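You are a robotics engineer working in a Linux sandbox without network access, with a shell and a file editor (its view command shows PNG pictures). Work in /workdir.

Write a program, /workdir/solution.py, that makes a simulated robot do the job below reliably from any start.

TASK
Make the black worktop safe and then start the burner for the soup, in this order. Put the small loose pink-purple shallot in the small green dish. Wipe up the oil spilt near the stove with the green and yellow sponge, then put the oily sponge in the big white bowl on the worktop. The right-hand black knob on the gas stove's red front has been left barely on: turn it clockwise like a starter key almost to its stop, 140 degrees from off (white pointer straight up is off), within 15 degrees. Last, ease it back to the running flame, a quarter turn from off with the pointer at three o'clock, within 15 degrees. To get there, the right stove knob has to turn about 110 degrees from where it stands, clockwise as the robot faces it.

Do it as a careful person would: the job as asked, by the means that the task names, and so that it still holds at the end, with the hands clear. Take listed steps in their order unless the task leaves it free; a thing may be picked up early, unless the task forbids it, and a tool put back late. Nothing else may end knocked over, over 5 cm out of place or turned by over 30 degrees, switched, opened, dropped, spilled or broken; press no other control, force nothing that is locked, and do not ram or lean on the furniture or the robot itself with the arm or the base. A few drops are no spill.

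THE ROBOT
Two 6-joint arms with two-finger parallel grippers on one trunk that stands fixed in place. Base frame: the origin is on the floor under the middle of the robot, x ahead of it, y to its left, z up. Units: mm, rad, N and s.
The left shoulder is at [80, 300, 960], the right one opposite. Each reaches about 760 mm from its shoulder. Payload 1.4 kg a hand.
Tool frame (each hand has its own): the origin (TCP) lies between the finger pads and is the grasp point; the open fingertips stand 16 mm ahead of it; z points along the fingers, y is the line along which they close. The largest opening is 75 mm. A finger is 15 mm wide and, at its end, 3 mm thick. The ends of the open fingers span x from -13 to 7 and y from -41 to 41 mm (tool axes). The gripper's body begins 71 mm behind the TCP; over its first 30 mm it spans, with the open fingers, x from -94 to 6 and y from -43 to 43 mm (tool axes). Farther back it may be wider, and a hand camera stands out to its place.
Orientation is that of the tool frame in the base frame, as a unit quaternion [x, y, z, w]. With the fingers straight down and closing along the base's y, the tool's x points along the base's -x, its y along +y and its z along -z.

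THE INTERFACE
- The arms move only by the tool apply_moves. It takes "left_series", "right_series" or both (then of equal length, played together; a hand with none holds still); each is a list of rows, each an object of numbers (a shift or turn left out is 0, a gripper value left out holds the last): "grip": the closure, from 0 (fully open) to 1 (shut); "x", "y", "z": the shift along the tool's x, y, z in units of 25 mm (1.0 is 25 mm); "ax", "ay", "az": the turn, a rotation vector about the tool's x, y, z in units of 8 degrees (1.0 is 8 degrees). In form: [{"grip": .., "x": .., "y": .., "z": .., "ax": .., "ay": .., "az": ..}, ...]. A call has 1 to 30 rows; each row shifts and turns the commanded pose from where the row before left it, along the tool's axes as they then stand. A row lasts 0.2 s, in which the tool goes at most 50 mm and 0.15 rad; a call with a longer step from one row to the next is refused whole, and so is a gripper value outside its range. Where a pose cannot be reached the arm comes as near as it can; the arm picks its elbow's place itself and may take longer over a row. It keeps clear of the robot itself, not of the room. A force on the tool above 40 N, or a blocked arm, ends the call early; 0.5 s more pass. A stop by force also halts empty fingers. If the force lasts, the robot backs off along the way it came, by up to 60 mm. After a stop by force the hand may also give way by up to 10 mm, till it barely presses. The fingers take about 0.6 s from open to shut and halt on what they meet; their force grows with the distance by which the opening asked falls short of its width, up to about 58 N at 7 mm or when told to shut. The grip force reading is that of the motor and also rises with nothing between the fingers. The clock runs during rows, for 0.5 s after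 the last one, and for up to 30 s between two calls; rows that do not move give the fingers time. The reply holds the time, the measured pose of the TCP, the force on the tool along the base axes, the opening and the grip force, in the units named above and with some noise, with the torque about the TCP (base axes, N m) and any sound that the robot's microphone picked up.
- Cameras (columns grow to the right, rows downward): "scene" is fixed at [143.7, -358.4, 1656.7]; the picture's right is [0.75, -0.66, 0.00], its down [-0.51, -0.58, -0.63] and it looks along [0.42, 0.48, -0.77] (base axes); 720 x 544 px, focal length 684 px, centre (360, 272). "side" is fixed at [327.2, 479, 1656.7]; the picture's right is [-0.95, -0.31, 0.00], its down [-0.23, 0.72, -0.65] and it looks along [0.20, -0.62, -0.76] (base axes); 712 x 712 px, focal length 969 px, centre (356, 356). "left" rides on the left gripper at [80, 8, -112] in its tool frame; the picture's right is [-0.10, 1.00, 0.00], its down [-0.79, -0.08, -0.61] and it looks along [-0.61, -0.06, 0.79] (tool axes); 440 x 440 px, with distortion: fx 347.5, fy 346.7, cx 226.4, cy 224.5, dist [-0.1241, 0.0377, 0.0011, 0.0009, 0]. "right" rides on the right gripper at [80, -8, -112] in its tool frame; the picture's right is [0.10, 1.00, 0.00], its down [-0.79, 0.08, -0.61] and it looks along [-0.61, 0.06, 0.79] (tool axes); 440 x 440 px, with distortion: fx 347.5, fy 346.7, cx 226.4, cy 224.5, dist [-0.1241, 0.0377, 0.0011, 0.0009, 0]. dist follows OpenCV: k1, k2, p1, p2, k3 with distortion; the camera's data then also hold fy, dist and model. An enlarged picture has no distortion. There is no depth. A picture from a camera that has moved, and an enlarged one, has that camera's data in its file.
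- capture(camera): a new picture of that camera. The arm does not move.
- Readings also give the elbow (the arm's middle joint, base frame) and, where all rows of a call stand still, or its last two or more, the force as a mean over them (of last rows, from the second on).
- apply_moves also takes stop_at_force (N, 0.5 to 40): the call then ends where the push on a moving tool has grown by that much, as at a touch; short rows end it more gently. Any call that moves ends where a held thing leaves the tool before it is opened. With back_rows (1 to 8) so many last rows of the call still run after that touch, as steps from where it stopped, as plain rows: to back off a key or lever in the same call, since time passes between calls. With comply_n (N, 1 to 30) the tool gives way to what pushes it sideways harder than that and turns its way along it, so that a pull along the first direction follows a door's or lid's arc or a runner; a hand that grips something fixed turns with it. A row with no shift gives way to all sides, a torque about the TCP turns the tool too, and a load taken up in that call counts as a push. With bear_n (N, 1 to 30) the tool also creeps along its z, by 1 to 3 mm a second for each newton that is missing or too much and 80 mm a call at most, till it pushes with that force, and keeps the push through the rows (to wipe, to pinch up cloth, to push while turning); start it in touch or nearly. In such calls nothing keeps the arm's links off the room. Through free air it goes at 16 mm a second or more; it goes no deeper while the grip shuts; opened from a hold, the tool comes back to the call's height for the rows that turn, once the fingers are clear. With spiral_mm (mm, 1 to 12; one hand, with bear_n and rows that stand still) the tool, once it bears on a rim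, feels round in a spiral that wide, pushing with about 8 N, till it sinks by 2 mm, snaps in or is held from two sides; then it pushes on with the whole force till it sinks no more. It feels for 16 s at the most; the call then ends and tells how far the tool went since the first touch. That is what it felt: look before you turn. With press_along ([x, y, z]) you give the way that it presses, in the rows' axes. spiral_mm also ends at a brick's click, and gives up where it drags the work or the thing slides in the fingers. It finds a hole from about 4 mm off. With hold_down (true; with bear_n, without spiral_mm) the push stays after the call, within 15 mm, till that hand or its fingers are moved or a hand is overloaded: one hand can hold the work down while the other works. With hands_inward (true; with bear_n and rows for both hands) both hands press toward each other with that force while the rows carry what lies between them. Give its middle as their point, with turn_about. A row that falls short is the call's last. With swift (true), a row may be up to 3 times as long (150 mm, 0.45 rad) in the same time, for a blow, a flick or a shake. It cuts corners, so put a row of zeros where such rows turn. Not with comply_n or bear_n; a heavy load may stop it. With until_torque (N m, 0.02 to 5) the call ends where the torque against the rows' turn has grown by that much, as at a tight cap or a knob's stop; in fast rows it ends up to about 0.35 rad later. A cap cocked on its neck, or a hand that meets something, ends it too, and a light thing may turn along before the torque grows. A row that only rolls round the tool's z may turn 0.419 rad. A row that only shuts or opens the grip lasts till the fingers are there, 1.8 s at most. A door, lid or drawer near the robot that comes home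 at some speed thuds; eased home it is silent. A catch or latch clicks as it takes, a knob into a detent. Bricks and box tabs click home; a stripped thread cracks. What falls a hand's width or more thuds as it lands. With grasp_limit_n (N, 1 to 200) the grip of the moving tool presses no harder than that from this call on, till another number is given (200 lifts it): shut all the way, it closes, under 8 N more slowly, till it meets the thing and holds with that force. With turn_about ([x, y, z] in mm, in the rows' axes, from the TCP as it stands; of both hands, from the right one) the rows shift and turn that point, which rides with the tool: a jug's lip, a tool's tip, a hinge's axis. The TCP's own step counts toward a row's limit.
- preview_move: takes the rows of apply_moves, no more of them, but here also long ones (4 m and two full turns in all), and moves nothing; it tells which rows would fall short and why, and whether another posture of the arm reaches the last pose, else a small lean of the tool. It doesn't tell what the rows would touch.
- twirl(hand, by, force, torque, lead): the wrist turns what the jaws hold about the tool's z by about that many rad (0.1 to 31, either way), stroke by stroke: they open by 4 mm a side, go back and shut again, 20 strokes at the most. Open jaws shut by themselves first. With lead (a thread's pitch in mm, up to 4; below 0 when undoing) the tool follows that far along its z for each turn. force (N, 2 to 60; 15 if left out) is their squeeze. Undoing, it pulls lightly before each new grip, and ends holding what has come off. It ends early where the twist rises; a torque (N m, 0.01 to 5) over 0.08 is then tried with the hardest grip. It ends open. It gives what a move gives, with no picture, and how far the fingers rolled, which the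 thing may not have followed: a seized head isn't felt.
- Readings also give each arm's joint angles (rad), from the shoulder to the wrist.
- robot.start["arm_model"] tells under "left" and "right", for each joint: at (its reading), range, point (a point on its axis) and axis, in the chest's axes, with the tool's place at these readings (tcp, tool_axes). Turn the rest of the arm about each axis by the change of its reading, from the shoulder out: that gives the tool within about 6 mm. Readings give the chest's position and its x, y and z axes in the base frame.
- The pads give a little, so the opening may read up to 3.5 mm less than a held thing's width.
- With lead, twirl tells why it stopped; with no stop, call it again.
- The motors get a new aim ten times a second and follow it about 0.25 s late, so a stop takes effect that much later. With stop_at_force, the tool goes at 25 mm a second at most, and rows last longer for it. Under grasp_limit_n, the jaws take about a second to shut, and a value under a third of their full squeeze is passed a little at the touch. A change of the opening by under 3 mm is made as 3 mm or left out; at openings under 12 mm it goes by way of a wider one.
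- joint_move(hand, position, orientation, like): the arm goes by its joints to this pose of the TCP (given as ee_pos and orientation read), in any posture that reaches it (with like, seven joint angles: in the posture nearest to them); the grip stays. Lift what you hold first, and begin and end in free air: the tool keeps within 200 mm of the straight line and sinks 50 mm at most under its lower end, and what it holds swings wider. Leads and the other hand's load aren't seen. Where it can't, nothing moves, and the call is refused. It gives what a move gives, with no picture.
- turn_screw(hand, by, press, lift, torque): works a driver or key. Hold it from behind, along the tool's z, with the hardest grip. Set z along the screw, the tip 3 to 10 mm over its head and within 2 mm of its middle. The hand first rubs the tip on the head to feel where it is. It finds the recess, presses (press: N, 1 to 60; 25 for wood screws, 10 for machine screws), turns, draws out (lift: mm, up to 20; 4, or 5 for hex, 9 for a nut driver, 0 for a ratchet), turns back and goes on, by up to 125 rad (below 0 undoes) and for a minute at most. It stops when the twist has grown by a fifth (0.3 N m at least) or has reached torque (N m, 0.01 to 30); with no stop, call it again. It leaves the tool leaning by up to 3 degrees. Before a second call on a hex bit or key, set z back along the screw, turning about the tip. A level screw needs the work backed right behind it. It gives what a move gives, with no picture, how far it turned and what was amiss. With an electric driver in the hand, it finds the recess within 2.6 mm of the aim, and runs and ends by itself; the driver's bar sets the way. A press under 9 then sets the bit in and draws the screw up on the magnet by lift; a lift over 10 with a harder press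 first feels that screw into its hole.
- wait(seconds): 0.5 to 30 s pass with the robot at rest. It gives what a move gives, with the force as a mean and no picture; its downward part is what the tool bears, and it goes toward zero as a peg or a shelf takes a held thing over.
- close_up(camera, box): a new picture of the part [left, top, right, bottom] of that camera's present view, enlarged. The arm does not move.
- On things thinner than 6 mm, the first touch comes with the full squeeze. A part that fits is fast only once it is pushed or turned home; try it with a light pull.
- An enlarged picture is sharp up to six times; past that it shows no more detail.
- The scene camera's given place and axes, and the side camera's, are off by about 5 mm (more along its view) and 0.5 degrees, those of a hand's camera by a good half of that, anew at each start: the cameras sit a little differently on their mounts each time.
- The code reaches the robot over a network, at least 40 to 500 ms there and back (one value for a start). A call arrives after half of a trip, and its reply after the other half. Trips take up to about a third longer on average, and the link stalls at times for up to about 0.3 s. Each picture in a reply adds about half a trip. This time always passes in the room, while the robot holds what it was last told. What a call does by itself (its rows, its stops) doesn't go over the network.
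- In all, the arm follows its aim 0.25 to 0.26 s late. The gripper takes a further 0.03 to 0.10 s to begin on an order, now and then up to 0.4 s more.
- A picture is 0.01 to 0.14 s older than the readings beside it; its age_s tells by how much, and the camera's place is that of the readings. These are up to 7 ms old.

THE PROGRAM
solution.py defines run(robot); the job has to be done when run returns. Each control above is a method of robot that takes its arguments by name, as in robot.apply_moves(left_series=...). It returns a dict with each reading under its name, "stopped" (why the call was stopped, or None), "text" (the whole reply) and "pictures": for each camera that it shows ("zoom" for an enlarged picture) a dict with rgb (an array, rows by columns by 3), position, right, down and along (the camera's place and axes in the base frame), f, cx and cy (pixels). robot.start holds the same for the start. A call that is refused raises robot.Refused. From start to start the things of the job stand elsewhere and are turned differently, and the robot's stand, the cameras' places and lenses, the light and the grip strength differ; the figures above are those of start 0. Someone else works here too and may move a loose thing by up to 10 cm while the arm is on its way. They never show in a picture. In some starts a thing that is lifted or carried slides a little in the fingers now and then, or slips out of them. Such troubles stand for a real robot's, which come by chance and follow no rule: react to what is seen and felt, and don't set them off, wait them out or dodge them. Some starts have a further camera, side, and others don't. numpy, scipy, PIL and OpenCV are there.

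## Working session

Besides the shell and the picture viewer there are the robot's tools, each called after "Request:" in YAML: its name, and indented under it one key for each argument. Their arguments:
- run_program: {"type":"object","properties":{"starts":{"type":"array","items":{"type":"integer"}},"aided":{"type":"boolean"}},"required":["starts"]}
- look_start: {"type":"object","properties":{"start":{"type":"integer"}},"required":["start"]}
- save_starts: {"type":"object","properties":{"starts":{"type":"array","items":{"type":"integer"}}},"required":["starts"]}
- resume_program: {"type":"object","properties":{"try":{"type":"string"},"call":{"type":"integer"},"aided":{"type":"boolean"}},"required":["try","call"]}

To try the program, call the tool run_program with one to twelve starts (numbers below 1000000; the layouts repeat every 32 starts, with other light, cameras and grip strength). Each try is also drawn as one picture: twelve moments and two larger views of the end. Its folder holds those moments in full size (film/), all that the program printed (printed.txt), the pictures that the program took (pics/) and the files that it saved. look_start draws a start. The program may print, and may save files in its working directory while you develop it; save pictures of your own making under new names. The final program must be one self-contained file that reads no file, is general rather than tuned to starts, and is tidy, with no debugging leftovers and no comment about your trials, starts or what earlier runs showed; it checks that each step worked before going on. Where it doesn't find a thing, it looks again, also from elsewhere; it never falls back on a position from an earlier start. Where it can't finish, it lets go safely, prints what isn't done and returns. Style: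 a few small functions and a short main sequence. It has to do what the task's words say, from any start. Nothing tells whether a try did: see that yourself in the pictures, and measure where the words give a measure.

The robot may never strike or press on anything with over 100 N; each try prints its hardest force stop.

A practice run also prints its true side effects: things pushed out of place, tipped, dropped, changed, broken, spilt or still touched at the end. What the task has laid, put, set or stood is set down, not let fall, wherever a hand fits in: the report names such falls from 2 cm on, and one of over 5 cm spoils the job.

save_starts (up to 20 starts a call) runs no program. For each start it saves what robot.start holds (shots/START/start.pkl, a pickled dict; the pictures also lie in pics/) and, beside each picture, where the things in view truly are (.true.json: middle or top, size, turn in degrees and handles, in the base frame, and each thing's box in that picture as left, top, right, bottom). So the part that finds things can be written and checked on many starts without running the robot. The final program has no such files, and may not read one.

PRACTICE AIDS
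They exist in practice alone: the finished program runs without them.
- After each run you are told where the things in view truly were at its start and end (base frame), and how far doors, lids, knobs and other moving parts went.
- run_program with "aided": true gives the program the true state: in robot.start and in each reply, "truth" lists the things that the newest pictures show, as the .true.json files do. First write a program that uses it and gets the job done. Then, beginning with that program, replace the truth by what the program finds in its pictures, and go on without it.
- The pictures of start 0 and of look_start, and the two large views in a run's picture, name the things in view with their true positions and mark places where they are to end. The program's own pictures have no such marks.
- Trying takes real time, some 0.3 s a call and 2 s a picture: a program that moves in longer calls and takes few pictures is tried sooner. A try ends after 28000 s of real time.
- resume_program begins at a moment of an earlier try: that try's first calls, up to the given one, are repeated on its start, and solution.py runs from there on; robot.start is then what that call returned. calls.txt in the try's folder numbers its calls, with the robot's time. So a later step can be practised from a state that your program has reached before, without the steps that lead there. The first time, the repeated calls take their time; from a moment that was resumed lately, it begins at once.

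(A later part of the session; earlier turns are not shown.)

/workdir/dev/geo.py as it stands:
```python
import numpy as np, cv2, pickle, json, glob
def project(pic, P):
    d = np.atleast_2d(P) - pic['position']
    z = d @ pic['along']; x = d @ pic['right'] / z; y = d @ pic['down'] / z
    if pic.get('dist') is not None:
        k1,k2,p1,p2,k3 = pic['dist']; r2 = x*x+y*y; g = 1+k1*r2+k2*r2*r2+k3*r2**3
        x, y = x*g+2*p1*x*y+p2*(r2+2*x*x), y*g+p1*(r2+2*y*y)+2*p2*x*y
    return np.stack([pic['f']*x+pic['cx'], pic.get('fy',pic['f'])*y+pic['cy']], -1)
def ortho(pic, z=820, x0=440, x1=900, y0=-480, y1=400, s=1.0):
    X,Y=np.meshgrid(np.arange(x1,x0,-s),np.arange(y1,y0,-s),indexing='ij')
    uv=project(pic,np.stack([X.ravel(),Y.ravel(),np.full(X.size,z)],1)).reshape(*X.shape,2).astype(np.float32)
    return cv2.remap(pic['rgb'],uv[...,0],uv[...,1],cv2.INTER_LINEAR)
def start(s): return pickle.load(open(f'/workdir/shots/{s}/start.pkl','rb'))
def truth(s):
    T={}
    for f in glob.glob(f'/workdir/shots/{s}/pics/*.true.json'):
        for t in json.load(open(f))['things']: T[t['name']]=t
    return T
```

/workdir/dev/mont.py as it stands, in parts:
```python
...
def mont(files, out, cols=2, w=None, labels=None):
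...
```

View /workdir/dev/m1.png

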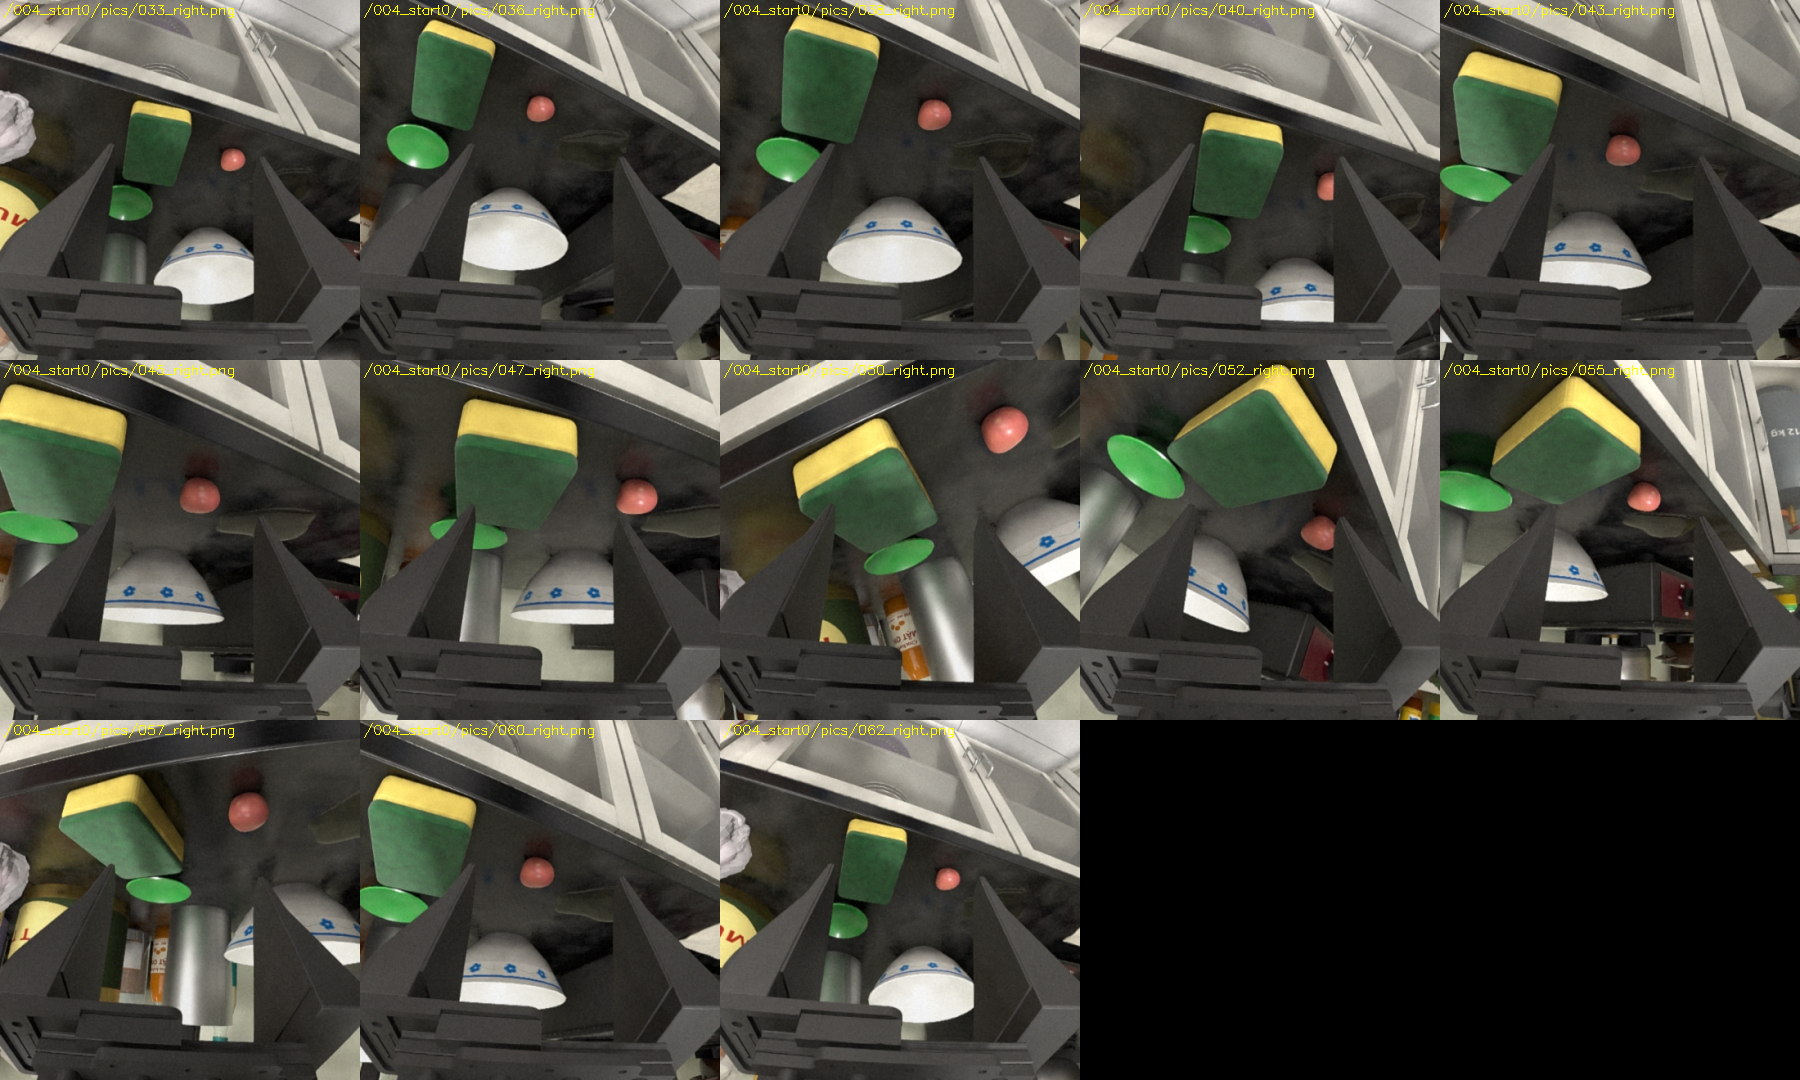

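```bash
cd /workdir; cat > dev/calib.py <<'E'
import sys; sys.path.insert(0,'/workdir/dev')
from geo import *; from mont import mont
from scipy.spatial.transform import Rotation as Rot
from scipy.optimize import least_squares
def ring(r,z,n=48):
    a=np.linspace(0,2*np.pi,n,endpoint=False); return np.stack([r*np.cos(a),r*np.sin(a),np.full(n,z)],1)
def rbox(L,W,r,z):
    o=[]
    for k,(sx,sy) in enumerate(((1,1),(-1,1),(-1,-1),(1,-1))):
        a=np.linspace(0,np.pi/2,6)+k*np.pi/2
        o.append(np.stack([sx*(L/2-r)+r*np.cos(a),sy*(W/2-r)+r*np.sin(a),np.full(6,z)],1))
    return np.vstack(o)
def place(M,x,y,yaw): return M@Rot.from_euler('z',yaw,degrees=True).as_matrix().T+[x,y,820]
SH=np.vstack([ring(np.cos(b),np.sin(b),24)*[16,14,13]+[0,0,13] for b in np.linspace(-1.5,1.5,13)])
DISH=np.vstack([ring(38,22),ring(17,0)])
SP=np.vstack([rbox(90,60,8,0),rbox(90,60,8,30),rbox(87,57,7,32)])
def sdist(pts,uv):
    h=cv2.convexHull(uv.astype(np.float32),returnPoints=False)[:,0]; H=uv[h]
    e=np.roll(H,-1,0)-H; n=np.stack([e[:,1],-e[:,0]],1); n/=np.linalg.norm(n,axis=1)[:,None]+1e-9
    if np.sum((H.mean(0)-H[0])*n[0])>0: n=-n
    return (pts@n.T-(H*n).sum(1)).max(1)
def models(T):
    s=T['shallot'];d=T['sauce dish'];p=T['sponge'];c=np.array(p['corners'])[:,:2]
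    e=[c[1]-c[0]+c[2]-c[3],c[2]-c[1]+c[3]-c[0]]; e=max(e,key=np.linalg.norm)
    return {'sh':place(SH,*s['centre'][:2],s['yaw']),'dish':place(DISH,*d['centre'][:2],0),'sp':place(SP,*c.mean(0),np.degrees(np.arctan2(e[1],e[0])))}
def contours(pic,gm):
    im=cv2.GaussianBlur(pic['rgb'].astype(np.float32),(0,0),0.8); r,g,b=im[...,0],im[...,1],im[...,2]
    red=(r>1.4*g)&(r>1.4*b)&(r>90); green=(g>1.22*r)&(g>1.15*b)&(g>30); yel=(r>1.4*b)&(g>1.35*b)&(g>90)&(r<1.35*g)
    out={}
    for k,m in (('red',red),('gy',green|yel)):
        m=cv2.morphologyEx(m.astype(np.uint8),cv2.MORPH_CLOSE,np.ones((3,3)))
        cs=[c[:,0] for c in cv2.findContours(m,cv2.RETR_EXTERNAL,cv2.CHAIN_APPROX_NONE)[0] if cv2.contourArea(c)>150]
        P=np.vstack(cs) if cs else np.zeros((0,2),int); out[k]=P[~gm[P[:,1],P[:,0]]].astype(float)
    return out
def moved(pic,x,tcp):
    R=Rot.from_rotvec(np.radians(x[:3])).as_matrix(); q=dict(pic)
    q['position']=tcp+R@(pic['position']-tcp)+x[3:]
    for k in('right','down','along'): q[k]=R@pic[k]
    return q
gm=np.ones((440,440),np.uint8); gm[3:-3,3:-3]=0
cv2.fillPoly(gm,[np.array(p) for p in ([[137,168],[147,175],[140,340],[0,345],[0,305]],[[316,184],[440,320],[440,440],[303,440],[303,200]],[[0,340],[440,340],[440,440],[0,440]])],1); gm=cv2.dilate(gm,np.ones((11,11)))>0
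if __name__=='__main__':
  for run in sys.argv[1:]:
    L=pickle.load(open(run+'/log.pkl','rb')); s=int(run.split('start')[1]); M=models(truth(s%32)); ims=[]; x0=None
    print(run)
    for tag,cam,pic,last,tr in L:
        tcp=np.array(last[cam+'_ee_pos']); C=contours(pic,gm); Rt=Rot.from_quat(last[cam+'_orientation']).as_matrix()
        def res(x):
            q=moved(pic,x,tcp); r1=sdist(C['red'],project(q,M['sh']))+.5
            a=sdist(C['gy'],project(q,M['sp']))+.5; b=sdist(C['gy'],project(q,M['dish']))+.5
            return np.r_[r1,np.where(abs(a)<abs(b),a,b),x[:3]/5,x[3:]/10]
        x=np.zeros(6) if x0 is None else x0
        for sc in (12,4,1): x=least_squares(res,x,loss='cauchy',f_scale=sc,diff_step=None,x_scale=[1,1,1,3,3,3]).x
        if x0 is None: x0=x
        r=res(x); print(tag,np.round(tcp),'rot',np.round(x[:3],1),'tool rot',np.round(Rt.T@x[:3],1),'shift',np.round(x[3:],1),'tool',np.round(Rt.T@x[3:],1),'med',round(np.median(abs(r)),2))
        o=pic['rgb'][...,::-1].copy()
        for q,col in ((pic,(0,0,255)),(moved(pic,x,tcp),(255,255,0))):
            for m in M.values(): cv2.polylines(o,[cv2.convexHull(project(q,m).astype(np.int32))],True,col)
        ims.append(o)
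    mont(ims,'/workdir/dev/m1.png',5,360)
E
python3 dev/calib.py runs/004_start{1,10,20,0}
```

```text
runs/004_start1
p0 [ 417. -201. 1002.] rot [ 2.1 -1.8  2.9] tool rot [-2.1 -2.3 -2.6] shift [  9.5  -5.1 -27.9] tool [-2.7 -7.5 28.9] med 1.41
p1 [ 449. -132. 1003.] rot [ 1.4 -4.4  3.8] tool rot [-0.6 -4.6 -3.8] shift [ -0.5 -11.8 -26.5] tool [ 12.  -10.8  24.1] med 0.74
p2 [ 479. -151.  953.] rot [-0.2 -2.8  4. ] tool rot [-0.3 -2.6 -4.2] shift [  2.7  -3.9 -19.9] tool [ 5.3 -4.6 19.2] med 0.76
p3 [ 452. -198.  927.] rot [ 0.3 -1.6  2.7] tool rot [-0.4 -1.6 -2.7] shift [  8.4   1.3 -19.3] tool [-5.  -0.9 20.5] med 0.59
p4 [ 449. -131.  916.] rot [-1.2 -2.6  2.6] tool rot [ 0.9 -1.9 -3.2] shift [ 16.4  -4.5 -25.9] tool [ -1.4 -10.9  28.9] med 0.54
p5 [ 479. -129.  896.] rot [-2.9 -0.2  4.1] tool rot [ 0.   0.9 -4.9] shift [  4.2  -2.6 -11.5] tool [ 4.  -4.1 11.1] med 1.01
p6 [ 498. -180.  897.] rot [-3.7 -1.3  1.9] tool rot [ 2.2 -0.3 -3.8] shift [  6.4   2.1 -13. ] tool [ 1.9  0.3 14.5] med 1.09
p7 [ 498. -180.  895.] rot [-2.7  0.5  2.2] tool rot [ 1.4  0.4 -3.2] shift [ 2.6  1.2 -7.9] tool [ 1.9 -1.   8.1] med 1.84
p8 [ 500. -180.  906.] rot [-3.1 -0.6  2.2] tool rot [ 0.9  1.1 -3.6] shift [  4.9   3.1 -13.9] tool [ 1.4  3.3 14.6] med 1.26
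p9 [ 478. -200.  917.] rot [ 1.5 -0.5  2.5] tool rot [-1.9 -1.4 -1.8] shift [ 4.5  2.5 -8.4] tool [ 0.8 -1.9  9.6] med 0.83
p10 [ 479. -122.  922.] rot [ 12.3 -14.7  15.7] tool rot [-22.6  -9.6  -3.5] shift [ 48.7 -45.8 -52.4] tool [-20.4 -26.9  78. ] med 11.26
p11 [ 449. -129.  914.] rot [-0.9 -1.4  2.7] tool rot [ 0.2 -0.9 -3. ] shift [ 12.2  -3.6 -19. ] tool [-1.  -8.2 21.3] med 0.66
p12 [ 419. -198. 1001.] rot [ 2.7 -1.7  3.3] tool rot [-2.7 -2.3 -2.9] shift [  9.7  -5.4 -28.1] tool [-2.8 -7.9 29. ] med 1.2
runs/004_start10
p0 [ 419. -202. 1002.] rot [ 4.1 -2.6  3.8] tool rot [-3.9 -3.6 -3.1] shift [ 14.1 -14.  -14.6] tool [ -7.2 -17.1  16.2] med 1.54
p1 [ 448. -131. 1002.] rot [ 1.9 -5.1  1.6] tool rot [-0.1 -5.5 -1.6] shift [  8.9  -5.1 -18.6] tool [-1.2 -8.2 19.6] med 1.21
p2 [ 479. -147.  958.] rot [ 2.2 -5.   4.3] tool rot [-1.8 -5.5 -4. ] shift [ 1.4 -6.3 -8.4] tool [ 3.6 -6.4  7.7] med 1.0
p3 [ 450. -198.  927.] rot [ 1.7 -3.7  2. ] tool rot [-1.  -4.1 -1.8] shift [ 10.    0.5 -11.8] tool [-7.7 -2.1 13.3] med 0.84
p4 [ 451. -131.  916.] rot [ 1.2 -3.8  4.5] tool rot [-1.5 -4.  -4.3] shift [ 5.8 -6.5 -5.4] tool [-0.2 -8.3  6. ] med 0.82
p5 [ 479. -127.  896.] rot [ 4.3 10.   4. ] tool rot [-8.7  7.6  1.1] shift [19.1 -6.7 16.6] tool [-21.9 -13.5  -5.2] med 1.09
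p6 [ 497. -180.  896.] rot [-1.7 -3.5  1.9] tool rot [ 1.1 -3.  -3.1] shift [ 4.3  3.3 -0.2] tool [-4.   2.1  3. ] med 0.94
p7 [ 499. -180.  894.] rot [ 1.  -4.1  5.6] tool rot [-5.  -1.4 -4.7] shift [ 6.7 -7.  -5.1] tool [-6.1 -5.9  6.9] med 1.98
p8 [ 501. -180.  908.] rot [-0.3 -3.3  1.5] tool rot [ 2.  -2.4 -1.9] shift [ 5.2  3.9 -1.1] tool [-4.9 -0.8  4.4] med 0.88
p9 [ 478. -200.  916.] rot [ 0.5 -3.2  1.9] tool rot [ 0.7 -2.4 -2.8] shift [ 5.6  3.  -0.2] tool [-4.8 -2.3  3.5] med 0.57
p10 [ 479. -120.  921.] rot [ 15.3 -23.8  38.9] tool rot [-40.7 -17.2 -18.9] shift [ 85.4 -31.6 -60.6] tool [-39.3  -1.4 102.1] med 7.03
p11 [ 450. -127.  915.] rot [ 1.4 -4.   4.8] tool rot [-1.7 -4.2 -4.5] shift [ 6.3 -5.1 -6.2] tool [-0.7 -7.2  7.2] med 0.98
p12 [ 418. -198. 1002.] rot [ 27.5 -13.9  21.9] tool rot [-26.5 -20.7 -17.3] shift [  92.   -15.4 -137.3] tool [-57.9 -38.8 150.6] med 10.66
runs/004_start20
p0 [ 420. -201. 1001.] rot [-0.2 -0.2  3.2] tool rot [-0.4 -0.1 -3.2] shift [ 10.  -11.3 -29.7] tool [ -1.2 -13.6  30.4] med 1.09
p1 [ 450. -132. 1002.] rot [ 1.1 -1.5  5.9] tool rot [-1.9 -1.8 -5.6] shift [ -1.  -23.7 -22.8] tool [ 16.  -21.4  19.2] med 1.2
p2 [ 480. -149.  954.] rot [0.  0.1 5.4] tool rot [-1.8  0.  -5.1] shift [  2.  -11.8 -18.4] tool [  8.  -11.7  16.7] med 1.61
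p3 [ 451. -198.  927.] rot [-1.1  1.9  3.7] tool rot [-0.1  2.1 -3.8] shift [  8.8  -4.3 -16.5] tool [-4.4 -6.5 17.5] med 0.57
p4 [ 451. -131.  916.] rot [-2.3  1.7  3.8] tool rot [-0.3  2.5 -4. ] shift [  7.3  -7.3 -14. ] tool [ 2.3 -9.6 14.3] med 2.68
p5 [ 479. -128.  897.] rot [ 4.7 -6.9 46.6] tool rot [-27.8  -8.3 -37.4] shift [  33.5 -142.7  -21.8] tool [  32.1 -144.6    4.8] med 3.09
p6 [ 496. -178.  896.] rot [-2.4  3.1  2.9] tool rot [-0.4  3.6 -3.2] shift [  5.7  -2.1 -12.1] tool [ 2.7 -3.6 12.7] med 0.9
p7 [ 499. -180.  894.] rot [-3.3  3.3  1.7] tool rot [ 3.4  2.5 -2.7] shift [  5.1   1.  -13.4] tool [ 2.4 -2.3 14. ] med 3.17
p8 [ 500. -181.  906.] rot [-2.6  2.9  2.5] tool rot [-2.2  2.6 -3.1] shift [  2.4  -4.9 -12.4] tool [ 8.1 -0.2 10.8] med 1.31
p9 [ 478. -200.  916.] rot [-3.3  3.7  2.8] tool rot [-2.2  4.9 -1.9] shift [-0.5 -2.1 -4. ] tool [ 3.9 -1.   2.1] med 1.13
p10 [ 480. -120.  923.] rot [ 3.5 -1.7  5.1] tool rot [-6.1 -0.4 -2. ] shift [ 32.2 -34.4 -29.5] tool [-17.4 -21.8  48.1] med 12.36
p11 [ 449. -129.  913.] rot [ -5.8 -11.9   8.4] tool rot [  5.8  -8.6 -11.8] shift [  1.  -12.9 -45.6] tool [ 22.8 -12.   39.9] med 3.7
p12 [ 418. -199. 1002.] rot [-0.  -0.1  3.6] tool rot [-0.6 -0.1 -3.5] shift [  9.4  -9.9 -29.2] tool [ -1.  -12.   29.9] med 1.13
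runs/004_start0
p0 [ 420. -201. 1000.] rot [ 2.6 -1.6 -0.4] tool rot [-2.  -2.2  0.8] shift [  2.   -2.3 -28.8] tool [ 3.6 -2.7 28.6] med 0.68
p1 [ 451. -132. 1004.] rot [ 3.  -3.3  0.4] tool rot [-1.4 -4.2  0. ] shift [ -3.9 -11.3 -29.7] tool [15.7 -8.8 26.5] med 0.7
p2 [ 481. -148.  955.] rot [ 5.  -1.5  2. ] tool rot [-4.5 -3.2 -0.5] shift [ -1.6 -10.8 -18.7] tool [11.1 -9.5 16. ] med 0.68
p3 [ 452. -198.  927.] rot [4.  0.1 0.2] tool rot [-3.9 -0.9  0.5] shift [  3.6  -3.2 -16.8] tool [ 0.3 -3.9 17. ] med 0.52
p4 [ 453. -131.  914.] rot [2.5 0.4 1.7] tool rot [-3.  -0.7 -0.6] shift [  3.3  -9.6 -13.9] tool [  6.5 -10.1  12.3] med 0.7
p5 [ 479. -131.  895.] rot [1.6 1.7 2.6] tool rot [-3.2  0.9 -1. ] shift [ 0.3 -7.2 -9.4] tool [ 7.3 -6.7  6.5] med 0.67
p6 [ 496. -180.  896.] rot [-0.6 23.3 14.8] tool rot [-13.1  22.5  -9.1] shift [ 22.3   0.2 -12.4] tool [-10.8  -5.7  22.4] med 5.87
p7 [ 500. -180.  895.] rot [0.4 1.5 0.7] tool rot [ 0.1  1.7 -0.1] shift [ 0.4 -0.2 -9.2] tool [ 3.5 -3.4  7.8] med 1.38
p8 [ 499. -181.  904.] rot [0.6 0.7 0.4] tool rot [-1.  -0.1  0.1] shift [  3.   -1.  -14.6] tool [ 5.8  2.5 13.6] med 1.1
p9 [ 478. -200.  915.] rot [1.5 1.3 0.7] tool rot [-2.1 -0.4  0.5] shift [ 1.3  1.9 -8.7] tool [3.  0.2 8.4] med 1.4
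p10 [ 479. -122.  922.] rot [-0.8  2.6  0.2] tool rot [ 1.2  2.1 -1.1] shift [  2.3  -4.4 -10.7] tool [ 3.2 -3.4 10.8] med 2.7
p11 [ 448. -130.  914.] rot [2.8 0.6 2. ] tool rot [-3.4 -0.6 -0.7] shift [  2.4  -7.9 -13.1] tool [ 6.2 -8.1 11.6] med 0.7
p12 [ 419. -200. 1003.] rot [ 4.7 -0.5  0.5] tool rot [-4.4 -1.7  0.3] shift [  3.2  -6.8 -25.8] tool [ 3.3 -7.5 25.6] med 1.07
```

```bash
cd /workdir; sed -i 's/^SP=.*/SP=np.vstack([rbox(96,66,8,0),rbox(96,66,8,30),rbox(93,63,7,32)])/' dev/calib.py; python3 dev/calib.py runs/004_start{1,10,20,0} | awk '$NF<1.3 || NF<3'
```

```text
runs/004_start1
p0 [ 417. -201. 1002.] rot [-0.9  0.9  2.1] tool rot [ 0.3  1.1 -2.2] shift [-0.3  2.2 -2.1] tool [0.1 2.2 2.1] med 1.01
p1 [ 449. -132. 1003.] rot [ 0.1 -1.3  3.3] tool rot [-0.5 -1.2 -3.3] shift [-5.  -6.1 -6.4] tool [ 8.5 -3.6  4.3] med 0.62
p2 [ 479. -151.  953.] rot [-1.3  0.6  3.1] tool rot [-0.1  1.  -3.3] shift [-1.6  0.2 -3.9] tool [2.6 0.7 3.2] med 0.55
p3 [ 452. -198.  927.] rot [-0.6  1.1  2.3] tool rot [-0.1  1.3 -2.3] shift [-1.5  1.7 -0.6] tool [1.1 2.1 0.4] med 0.4
p4 [ 449. -131.  916.] rot [-1.  -1.2  2.7] tool rot [ 0.2 -0.6 -3. ] shift [  5.8  -2.1 -15. ] tool [ 2.1 -4.3 15.5] med 0.54
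p5 [ 479. -129.  896.] rot [-4.1  0.7  1.5] tool rot [ 2.   2.2 -3.2] shift [-0.2  2.8 -7.1] tool [3.3 2.6 6.3] med 0.83
p6 [ 498. -180.  897.] rot [-2.7  0.6  1.7] tool rot [ 1.   1.3 -2.7] shift [-3.3  1.1 -3.1] tool [4.1 1.9 0.9] med 0.73
p8 [ 500. -180.  906.] rot [-1.7  1.7  2.7] tool rot [-1.7  1.2 -3. ] shift [-1.4 -2.6 -1.9] tool [3.5 0.1 0.4] med 0.85
p9 [ 478. -200.  917.] rot [0.8 0.8 2.5] tool rot [-2.3 -0.1 -1.5] shift [-2.  -2.6  0.3] tool [ 2.5 -0.1 -2.2] med 0.75
p11 [ 449. -129.  914.] rot [-2.5  0.4  1.6] tool rot [ 1.2  1.4 -2.4] shift [ 2.7  2.5 -8.7] tool [0.4 1.2 9.4] med 0.7
p12 [ 419. -198. 1001.] rot [-0.8  0.9  2.4] tool rot [ 0.1  1.1 -2.4] shift [-0.5  3.2 -2.9] tool [0.1 3.2 2.9] med 0.78
runs/004_start10
p0 [ 419. -202. 1002.] rot [-0.4 -2.4  0.6] tool rot [ 0.9 -2.2 -0.8] shift [-0.7  3.7  2.1] tool [-0.7  3.8 -2. ] med 0.89
p1 [ 448. -131. 1002.] rot [ 0.2 -2.1  1.4] tool rot [ 0.3 -2.  -1.5] shift [2.5 1.8 1.6] tool [-3.3  0.6 -0.8] med 0.7
p2 [ 479. -147.  958.] rot [-0.5 -2.8  1.8] tool rot [ 0.7 -2.4 -2.2] shift [-1.3  3.7  1.3] tool [-0.4  3.9 -1.2] med 0.56
p4 [ 451. -131.  916.] rot [-0.9 -2.1  0.7] tool rot [ 1.3 -1.6 -1.3] shift [0.2 4.2 3.2] tool [-3.   3.8 -2.1] med 0.61
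p5 [ 479. -127.  896.] rot [-1.5 -2.6  0.8] tool rot [ 1.5 -1.8 -2. ] shift [-0.4  5.4  2.6] tool [-2.9  5.1 -1.1] med 0.61
p6 [ 497. -180.  896.] rot [-2.2 -3.3  0.4] tool rot [ 2.3 -2.6 -2. ] shift [-4.2  4.5  4.6] tool [-0.2  5.4 -5.4] med 1.17
p7 [ 499. -180.  894.] rot [-1.7 -2.4  0.7] tool rot [-0.  -2.4 -1.8] shift [-3.7  2.   3.6] tool [ 2.1  1.9 -4.7] med 1.25
p8 [ 501. -180.  908.] rot [-0.8 -2.   0.7] tool rot [ 1.6 -0.9 -1.3] shift [-1.   3.2  6.8] tool [-5.1  0.2 -5.6] med 0.87
p9 [ 478. -200.  916.] rot [ 0.2 -2.3  1.8] tool rot [ 0.4 -1.6 -2.4] shift [-2.6 -1.9  8. ] tool [-1.9  0.8 -8.4] med 0.79
p11 [ 450. -127.  915.] rot [-1.1 -2.1  0.9] tool rot [ 1.3 -1.5 -1.6] shift [-0.3  6.3  3.2] tool [-3.4  5.8 -1.9] med 0.6
p12 [ 418. -198. 1002.] rot [ 0.2 -2.4  1.2] tool rot [ 0.2 -2.4 -1.3] shift [0.6 3.4 0.2] tool [-1.5  3.1  0.1] med 0.84
runs/004_start20
p0 [ 420. -201. 1001.] rot [-2.2  3.6  2.2] tool rot [ 0.8  4.  -2.4] shift [ 4.5 -2.4 -4.9] tool [-2.8 -3.5  5.5] med 0.63
p1 [ 450. -132. 1002.] rot [-3.1 -0.4  2.3] tool rot [ 2.3  0.9 -3. ] shift [ -0.9  -1.5 -18.3] tool [ 6.2 -1.1 17.3] med 0.86
p2 [ 480. -149.  954.] rot [-3.4  0.9  2.1] tool rot [ 2.   2.  -2.9] shift [  1.3   3.  -15.3] tool [ 2.7  2.4 15.2] med 1.27
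p3 [ 451. -198.  927.] rot [-2.8  3.5  2.3] tool rot [ 1.4  4.1 -2.6] shift [ 1.4  1.8 -4.5] tool [-1.   1.3  4.8] med 0.38
p6 [ 496. -178.  896.] rot [-3.2 -0.9  2.5] tool rot [ 1.3 -0.  -3.9] shift [  4.8   1.3 -18.4] tool [ 6.3 -0.  18. ] med 1.24
p8 [ 500. -181.  906.] rot [-3.6  3.4  1.7] tool rot [-1.8  4.  -2.9] shift [  2.4  -1.1 -10.4] tool [4.3 1.4 9.7] med 0.86
p9 [ 478. -200.  916.] rot [-2.8  3.   1.7] tool rot [-1.3  4.1 -1.2] shift [-0.2  3.6 -8.4] tool [2.5 2.4 8.4] med 1.04
p12 [ 418. -199. 1002.] rot [-2.3  3.4  2.6] tool rot [ 0.8  3.9 -2.8] shift [ 3.4 -0.2 -5.6] tool [-2.1 -1.1  6.1] med 0.64
runs/004_start0
p0 [ 420. -201. 1000.] rot [ 1.   1.6 -0.7] tool rot [-1.2  1.3  0.9] shift [-5.6 -1.3 -2.8] tool [6.2 0.1 1.8] med 0.53
p1 [ 451. -132. 1004.] rot [ 1.1  2.1 -0. ] tool rot [-1.8  1.5  0.5] shift [-3.4 -6.  -4.1] tool [ 6.4 -4.1  2.5] med 0.45
p2 [ 481. -148.  955.] rot [1.6 2.  0.9] tool rot [-2.3  1.4 -0.1] shift [-5.5 -5.  -3.7] tool [ 7.7 -2.8  1.3] med 0.39
p3 [ 452. -198.  927.] rot [ 1.6  2.4 -0.1] tool rot [-2.1  1.9  0.4] shift [-5.5 -2.5 -0.2] tool [ 5.9 -1.  -0.8] med 0.4
p4 [ 453. -131.  914.] rot [-0.1  2.9 -0.8] tool rot [-0.6  2.7  1.2] shift [-2.7 -3.9 -4.7] tool [ 5.6 -2.5  2.6] med 0.53
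p5 [ 479. -131.  895.] rot [-0.7  2.4 -0.6] tool rot [0.1 2.5 0.6] shift [-3.  -2.2 -7.7] tool [ 7.2 -0.8  4.4] med 0.49
p6 [ 496. -180.  896.] rot [0.6 0.9 1.2] tool rot [-1.4  0.7 -0.5] shift [-6.4 -2.8 -6.1] tool [ 9.1 -1.   1.2] med 1.11
p7 [ 500. -180.  895.] rot [1.6 2.2 0.7] tool rot [-0.6  2.7  0.5] shift [-6.2 -1.3 -4. ] tool [ 6.  -4.5 -0.3] med 0.97
p8 [ 499. -181.  904.] rot [1.2 2.9 1.4] tool rot [-3.4  0.4 -0. ] shift [-3.2 -8.  -4.6] tool [ 9.7 -0.9  0.9] med 0.74
p9 [ 478. -200.  915.] rot [1.4 2.5 1.1] tool rot [-2.9  0.5  0.7] shift [-4.9 -5.6 -0.1] tool [ 6.2  0.2 -4.1] med 1.05
p11 [ 448. -130.  914.] rot [-0.2  2.8 -0.6] tool rot [-0.6  2.6  1. ] shift [-3.5 -1.3 -5. ] tool [5.4 0.2 3. ] med 0.52
p12 [ 419. -200. 1003.] rot [ 0.9  1.7 -0.5] tool rot [-1.2  1.4  0.7] shift [-5.7  1.2 -2.8] tool [5.6 2.7 1.8] med 0.68
```

View /workdir/dev/m1.png

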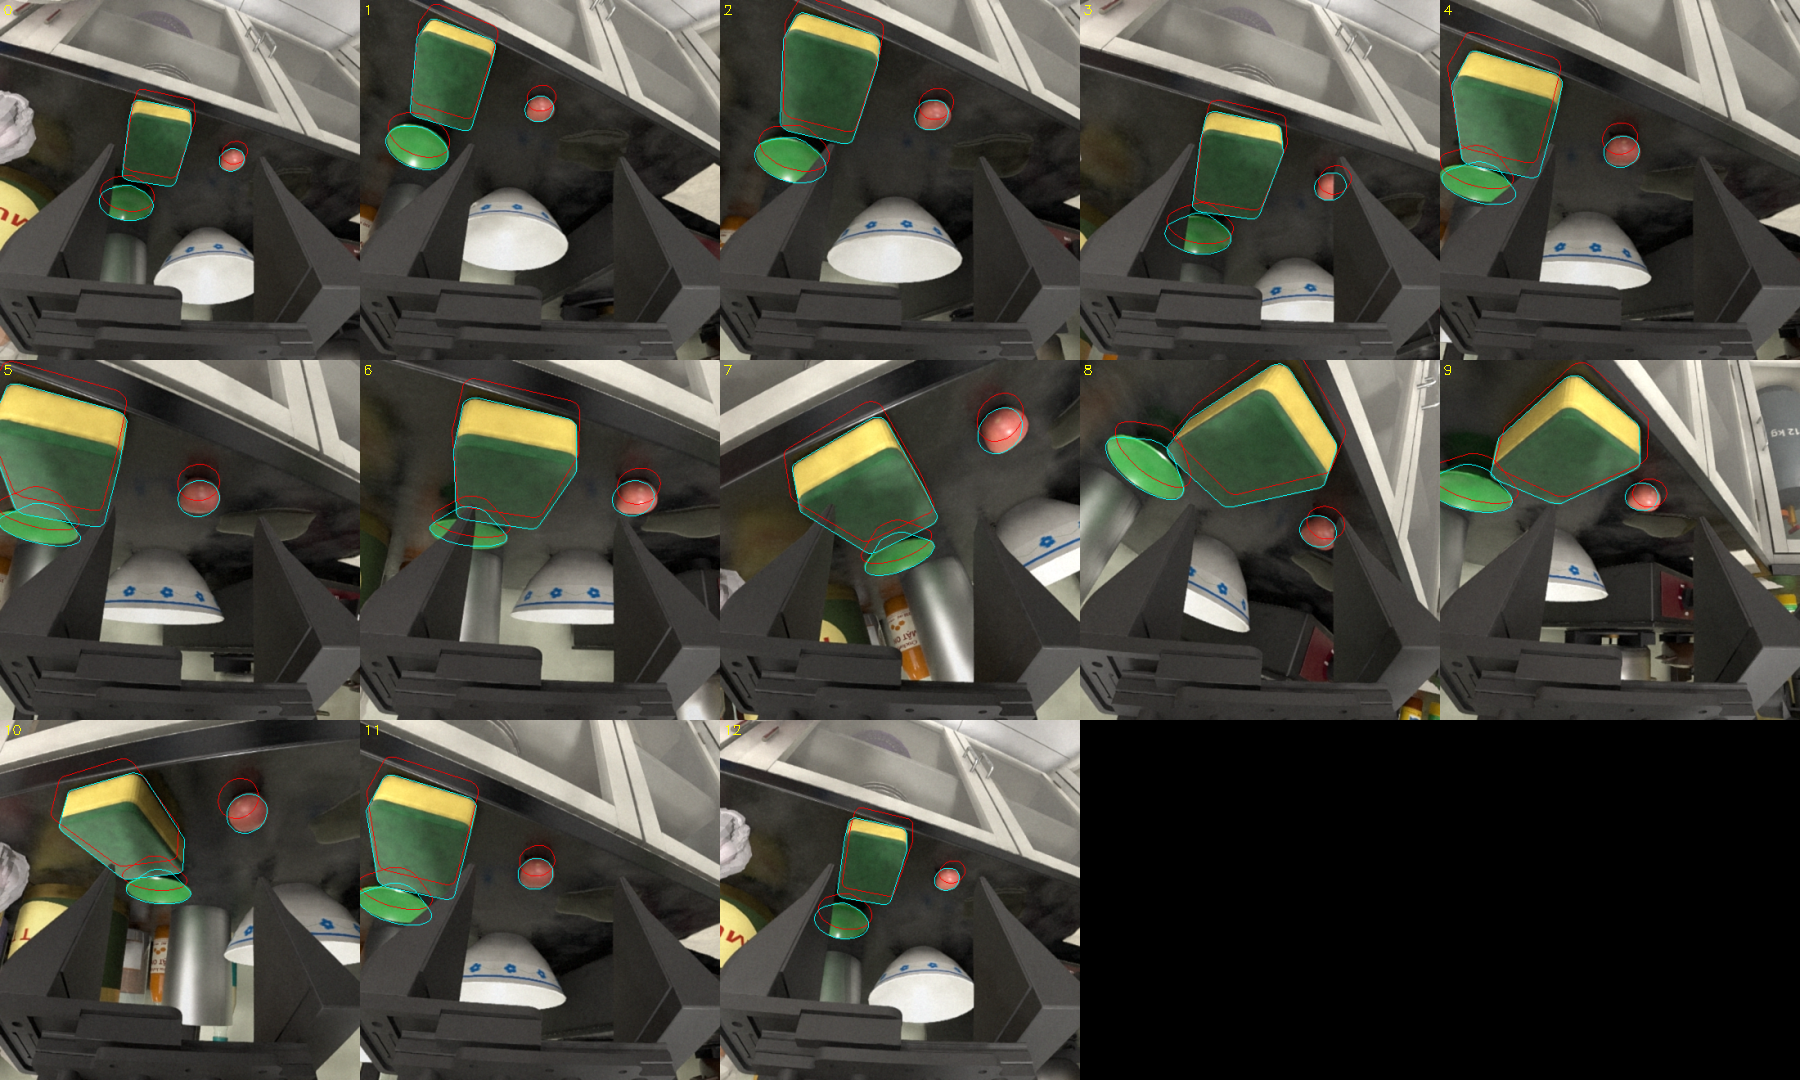

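```bash
cd /workdir; python3 - <<'E'
import sys; sys.path.insert(0,'/workdir/dev')
from geo import *; from mont import mont
from scipy.spatial.transform import Rotation as Rot
ims=[];labs=[]
for s in (0,1,2,3,4,5):
  for h in ('right','left'):
    d=start(s); p=d['pictures'][h]; tcp=np.array(d[h+'_ee_pos']); R=Rot.from_quat(d[h+'_orientation']).as_matrix()
    o=(255*(p['rgb'][...,::-1]/255.)**0.6).astype(np.uint8)
    o=cv2.resize(o[140:400,20:420],None,fx=1.5,fy=1.5,interpolation=cv2.INTER_CUBIC)
    for sy in(-1,1):
        P=np.array([[6,37.5*sy,16],[6,37.5*sy,-20],[6,37.5*sy,-59],[-6,37.5*sy,16]])@R.T+tcp
        for u in project(p,P): cv2.circle(o,tuple(np.round((u-[20,140])*1.5).astype(int)),2,(0,0,255),-1)
    print(s,h,np.round((p['position']-tcp)@R,1),np.round(p['along']@R,3),p['cx'],p['cy'],p['f'])
    ims.append(o);labs.append(f'{s}{h}')
mont(ims[:6]+ims[6:9],'/workdir/dev/m1.png',3,None,labs)
E
```

```text
0 right [  79.1   -8.  -111.4] [-0.61   0.058  0.79 ] 226.4 224.5 347.5
0 left [  79.8    8.4 -111.8] [-0.61 -0.06  0.79] 226.4 224.5 347.5
1 right [  79.2   -8.6 -111.3] [-0.609  0.06   0.791] 226.4 224.5 347.5
1 left [  79.5    8.5 -112.3] [-0.609 -0.062  0.791] 226.4 224.5 347.5
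2 right [  80.1   -8.7 -111.5] [-0.609  0.061  0.791] 226.4 224.5 347.5
2 left [  79.6    7.3 -111.5] [-0.61  -0.059  0.79 ] 226.4 224.5 347.5
3 right [  79.8   -8.8 -111.5] [-0.609  0.061  0.791] 226.4 224.5 347.5
3 left [  79.2    7.9 -111.8] [-0.609 -0.058  0.791] 226.4 224.5 347.5
4 right [  79.8   -8.5 -111.4] [-0.608  0.061  0.792] 226.4 224.5 347.5
4 left [  79.4    8.  -111.7] [-0.608 -0.058  0.792] 226.4 224.5 347.5
5 right [  80.1   -8.4 -111.2] [-0.609  0.059  0.791] 226.4 224.5 347.5
5 left [  79.     7.9 -111.4] [-0.61  -0.063  0.79 ] 226.4 224.5 347.5
```

View /workdir/dev/m1.png

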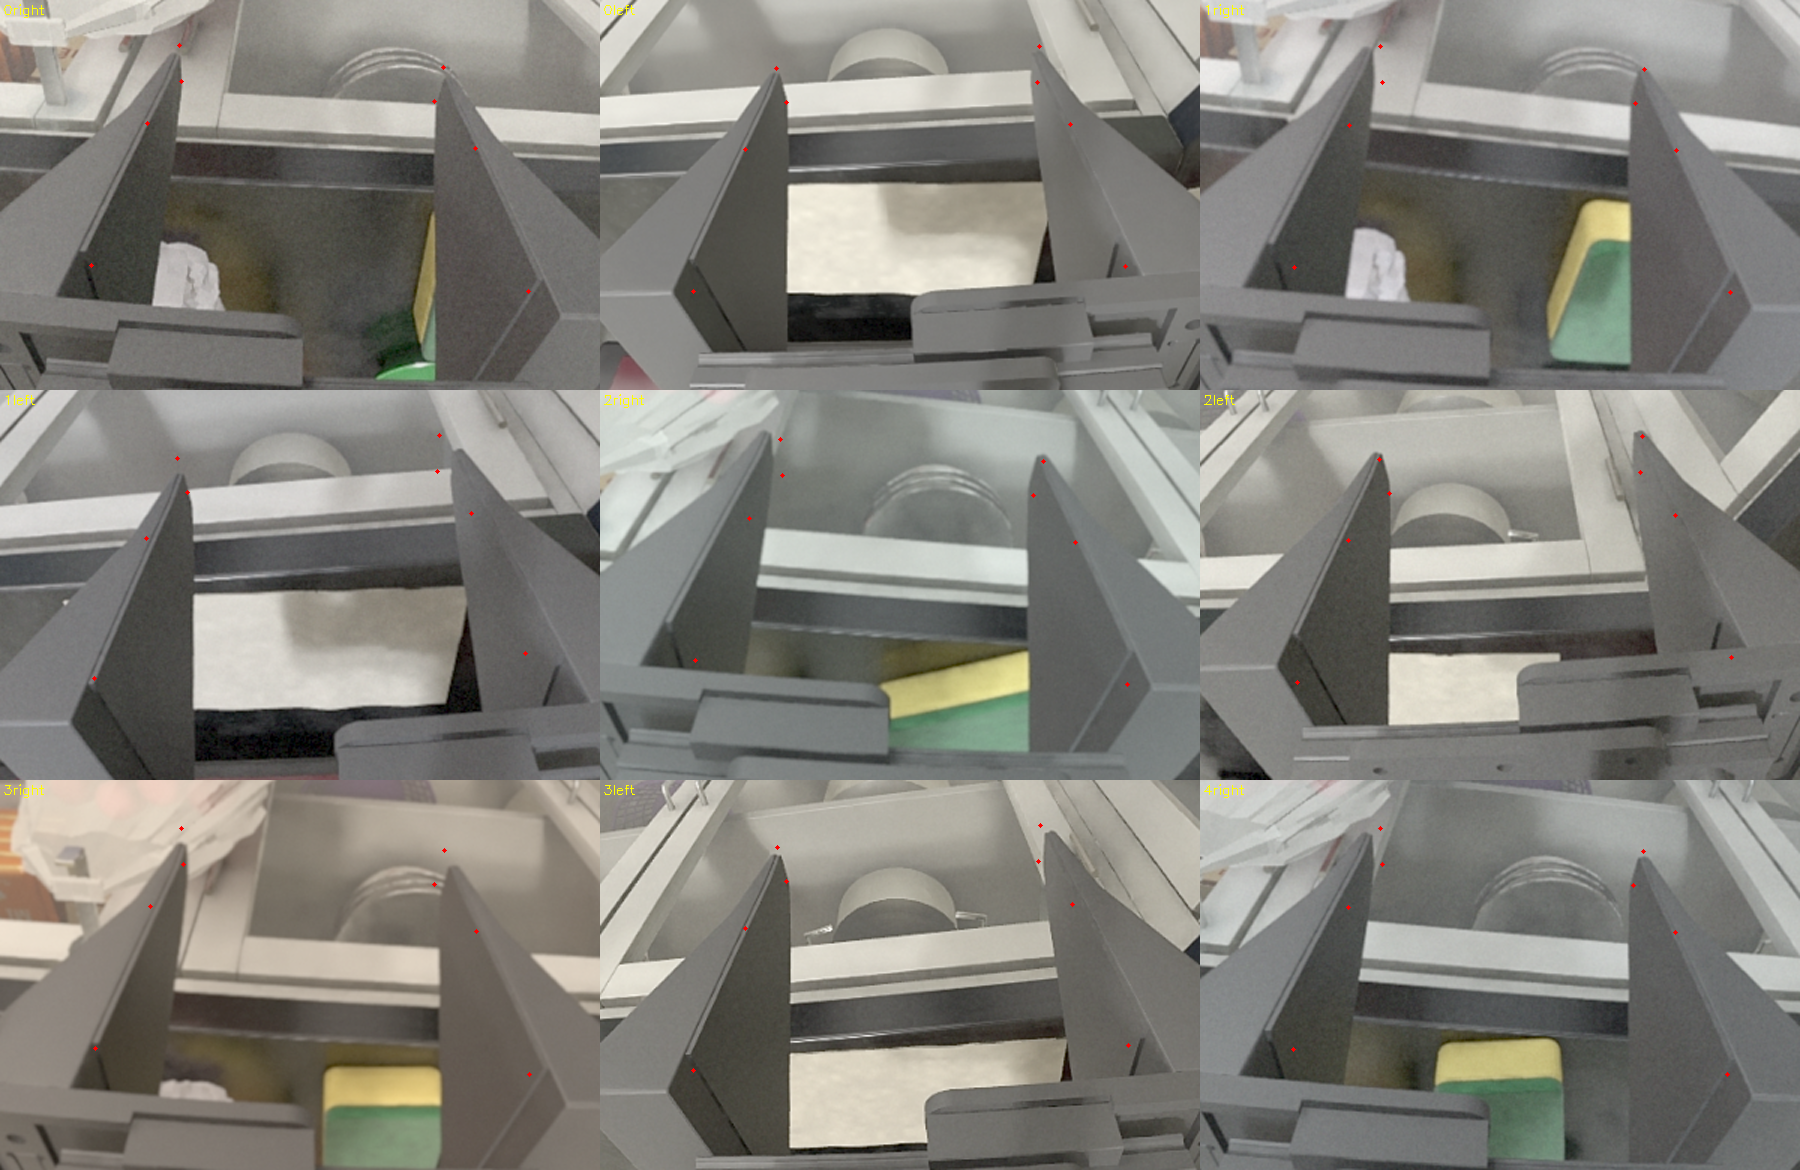

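```bash
cd /workdir; cat > dev/fing.py <<'E'
import sys; sys.path.insert(0,'/workdir/dev')
from geo import *; from mont import mont
from scipy.spatial.transform import Rotation as Rot
from scipy.ndimage import map_coordinates
from scipy.optimize import minimize
def edges(m):
    a0,a1,b0,b1,b2,zt=m; E=[]
    for s in(-1,1):
        z=np.linspace(-22,12,14); E.append(np.stack([a0+a1*(z-16),0*z+37.5*s,z],1))
        t=np.linspace(3,50,16); E.append(np.stack([0*t+6.5,s*(b0+b1*t+b2*t*t),16-t],1))
        E.append(np.array([[6.5,s*38.2,zt],[6.5,s*39,zt],[6.5,s*39.8,zt]]))
    return E
D=[]
for s in range(40):
    d=start(s)
    for h in('right','left'):
        p=d['pictures'][h]; tcp=np.array(d[h+'_ee_pos']); R=Rot.from_quat(d[h+'_orientation']).as_matrix()
        q=dict(p); q['position']=(p['position']-tcp)@R
        for k in('right','down','along'): q[k]=p[k]@R
        g=cv2.GaussianBlur(np.log(p['rgb'].mean(2)+10),(0,0),1.2); D.append((s,h,q,np.gradient(g)))
def score(q,G,m,offs):
    tot=0
    for e in edges(m):
        uv=project(q,e); t=np.gradient(uv,axis=0); n=np.stack([-t[:,1],t[:,0]],1); n/=np.linalg.norm(n,axis=1)[:,None]
        U=project(q,(e[None]-offs[:,None]).reshape(-1,3)).reshape(len(offs),-1,2)
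        gx=map_coordinates(G[1],[U[...,1],U[...,0]],order=1); gy=map_coordinates(G[0],[U[...,1],U[...,0]],order=1)
        tot=tot+np.sqrt(abs(gx*n[:,0]+gy*n[:,1])).sum(1)
    return tot
def best(q,G,m):
    c=np.zeros(3)
    for st,n in((1.,7),(.3,3)):
        g=np.arange(-n,n+1)*st; offs=c+np.stack(np.meshgrid(g,g,g),-1).reshape(-1,3); sc=score(q,G,m,offs)-0.02*(offs**2).sum(1); c=offs[sc.argmax()]
    return c,sc.max()
m=np.array([-6.5,0.8,40.5,0.02,0.0035,16])
O=np.zeros((len(D),3))
for it in range(4):
    if it==0:
        bestv=max(((sum(best(q,G,np.r_[a0,a1,m[2:]])[1] for s,h,q,G in D[:6]),a0,a1) for a0 in(-5,-8) for a1 in (.5,.65,.8,.95))); m[:2]=bestv[1:]; print(bestv)
    res=[best(q,G,m) for s,h,q,G in D]; O=np.array([r[0] for r in res]); print('mean',O.mean(0),'sd',O.std(0),np.mean([r[1] for r in res]))
    sc=np.array([1,.03,1,.03,.0005,1]); O0=O-O.mean(0)
    f=lambda v:-sum(score(q,G,m+v*sc,o[None])[0] for (s,h,q,G),o in zip(D,O0))
    m=m+minimize(f,np.zeros(6),method='Nelder-Mead',options=dict(maxfev=200,initial_simplex=np.vstack([np.zeros(6),np.eye(6)]))).x*sc; print(np.round(m,4))
ims=[];labs=[]
for i in list(np.argsort([r[1] for r in res])[:6])+list(np.argsort(-abs(O).max(1))[:6]):
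    s,h,q,G=D[i]; o=cv2.resize((255*(q['rgb'][140:340,60:400,::-1]/255.)**0.6).astype(np.uint8),None,fx=1.3,fy=1.3)
    for e in edges(m):
        for u in project(q,e-O[i]): cv2.circle(o,tuple(np.round((u-[60,140])*1.3).astype(int)),1,(0,0,255),-1)
    ims.append(o); labs.append(f'{s}{h} {np.round(O[i],1)} {res[i][1]:.1f}')
mont(ims,'/workdir/dev/m1.png',4,None,labs)
E
time python3 dev/fing.py
```

```text
(np.float64(111.36421121649295), -8, 0.65)
mean [-0.94125  0.25875 -0.52375] sd [2.18327127 1.58150986 2.60111725] 18.74822109474237
[-5.41230e+00  7.24400e-01  4.00111e+01  5.81000e-02  4.30000e-03
  1.32067e+01]
mean [-0.025    0.23875  0.03   ] sd [2.19877807 1.57666529 2.72256313] 22.851735081142817
[-5.25940e+00  7.27000e-01  4.01233e+01  4.34000e-02  4.60000e-03
  1.34359e+01]
mean [-0.02125  0.23875  0.0825 ] sd [2.18984553 1.57904194 2.7019796 ] 22.880675170825022
[-5.18030e+00  7.31000e-01  4.01186e+01  4.38000e-02  4.60000e-03
  1.34673e+01]
mean [-0.02875  0.2425   0.11   ] sd [2.19847639 1.58285936 2.71802318] 22.876502996703078
[-5.18280e+00  7.30600e-01  4.01306e+01  4.30000e-02  4.60000e-03
  1.34589e+01]
real	0m50.084s
user	0m48.549s
sys	0m1.540s
```

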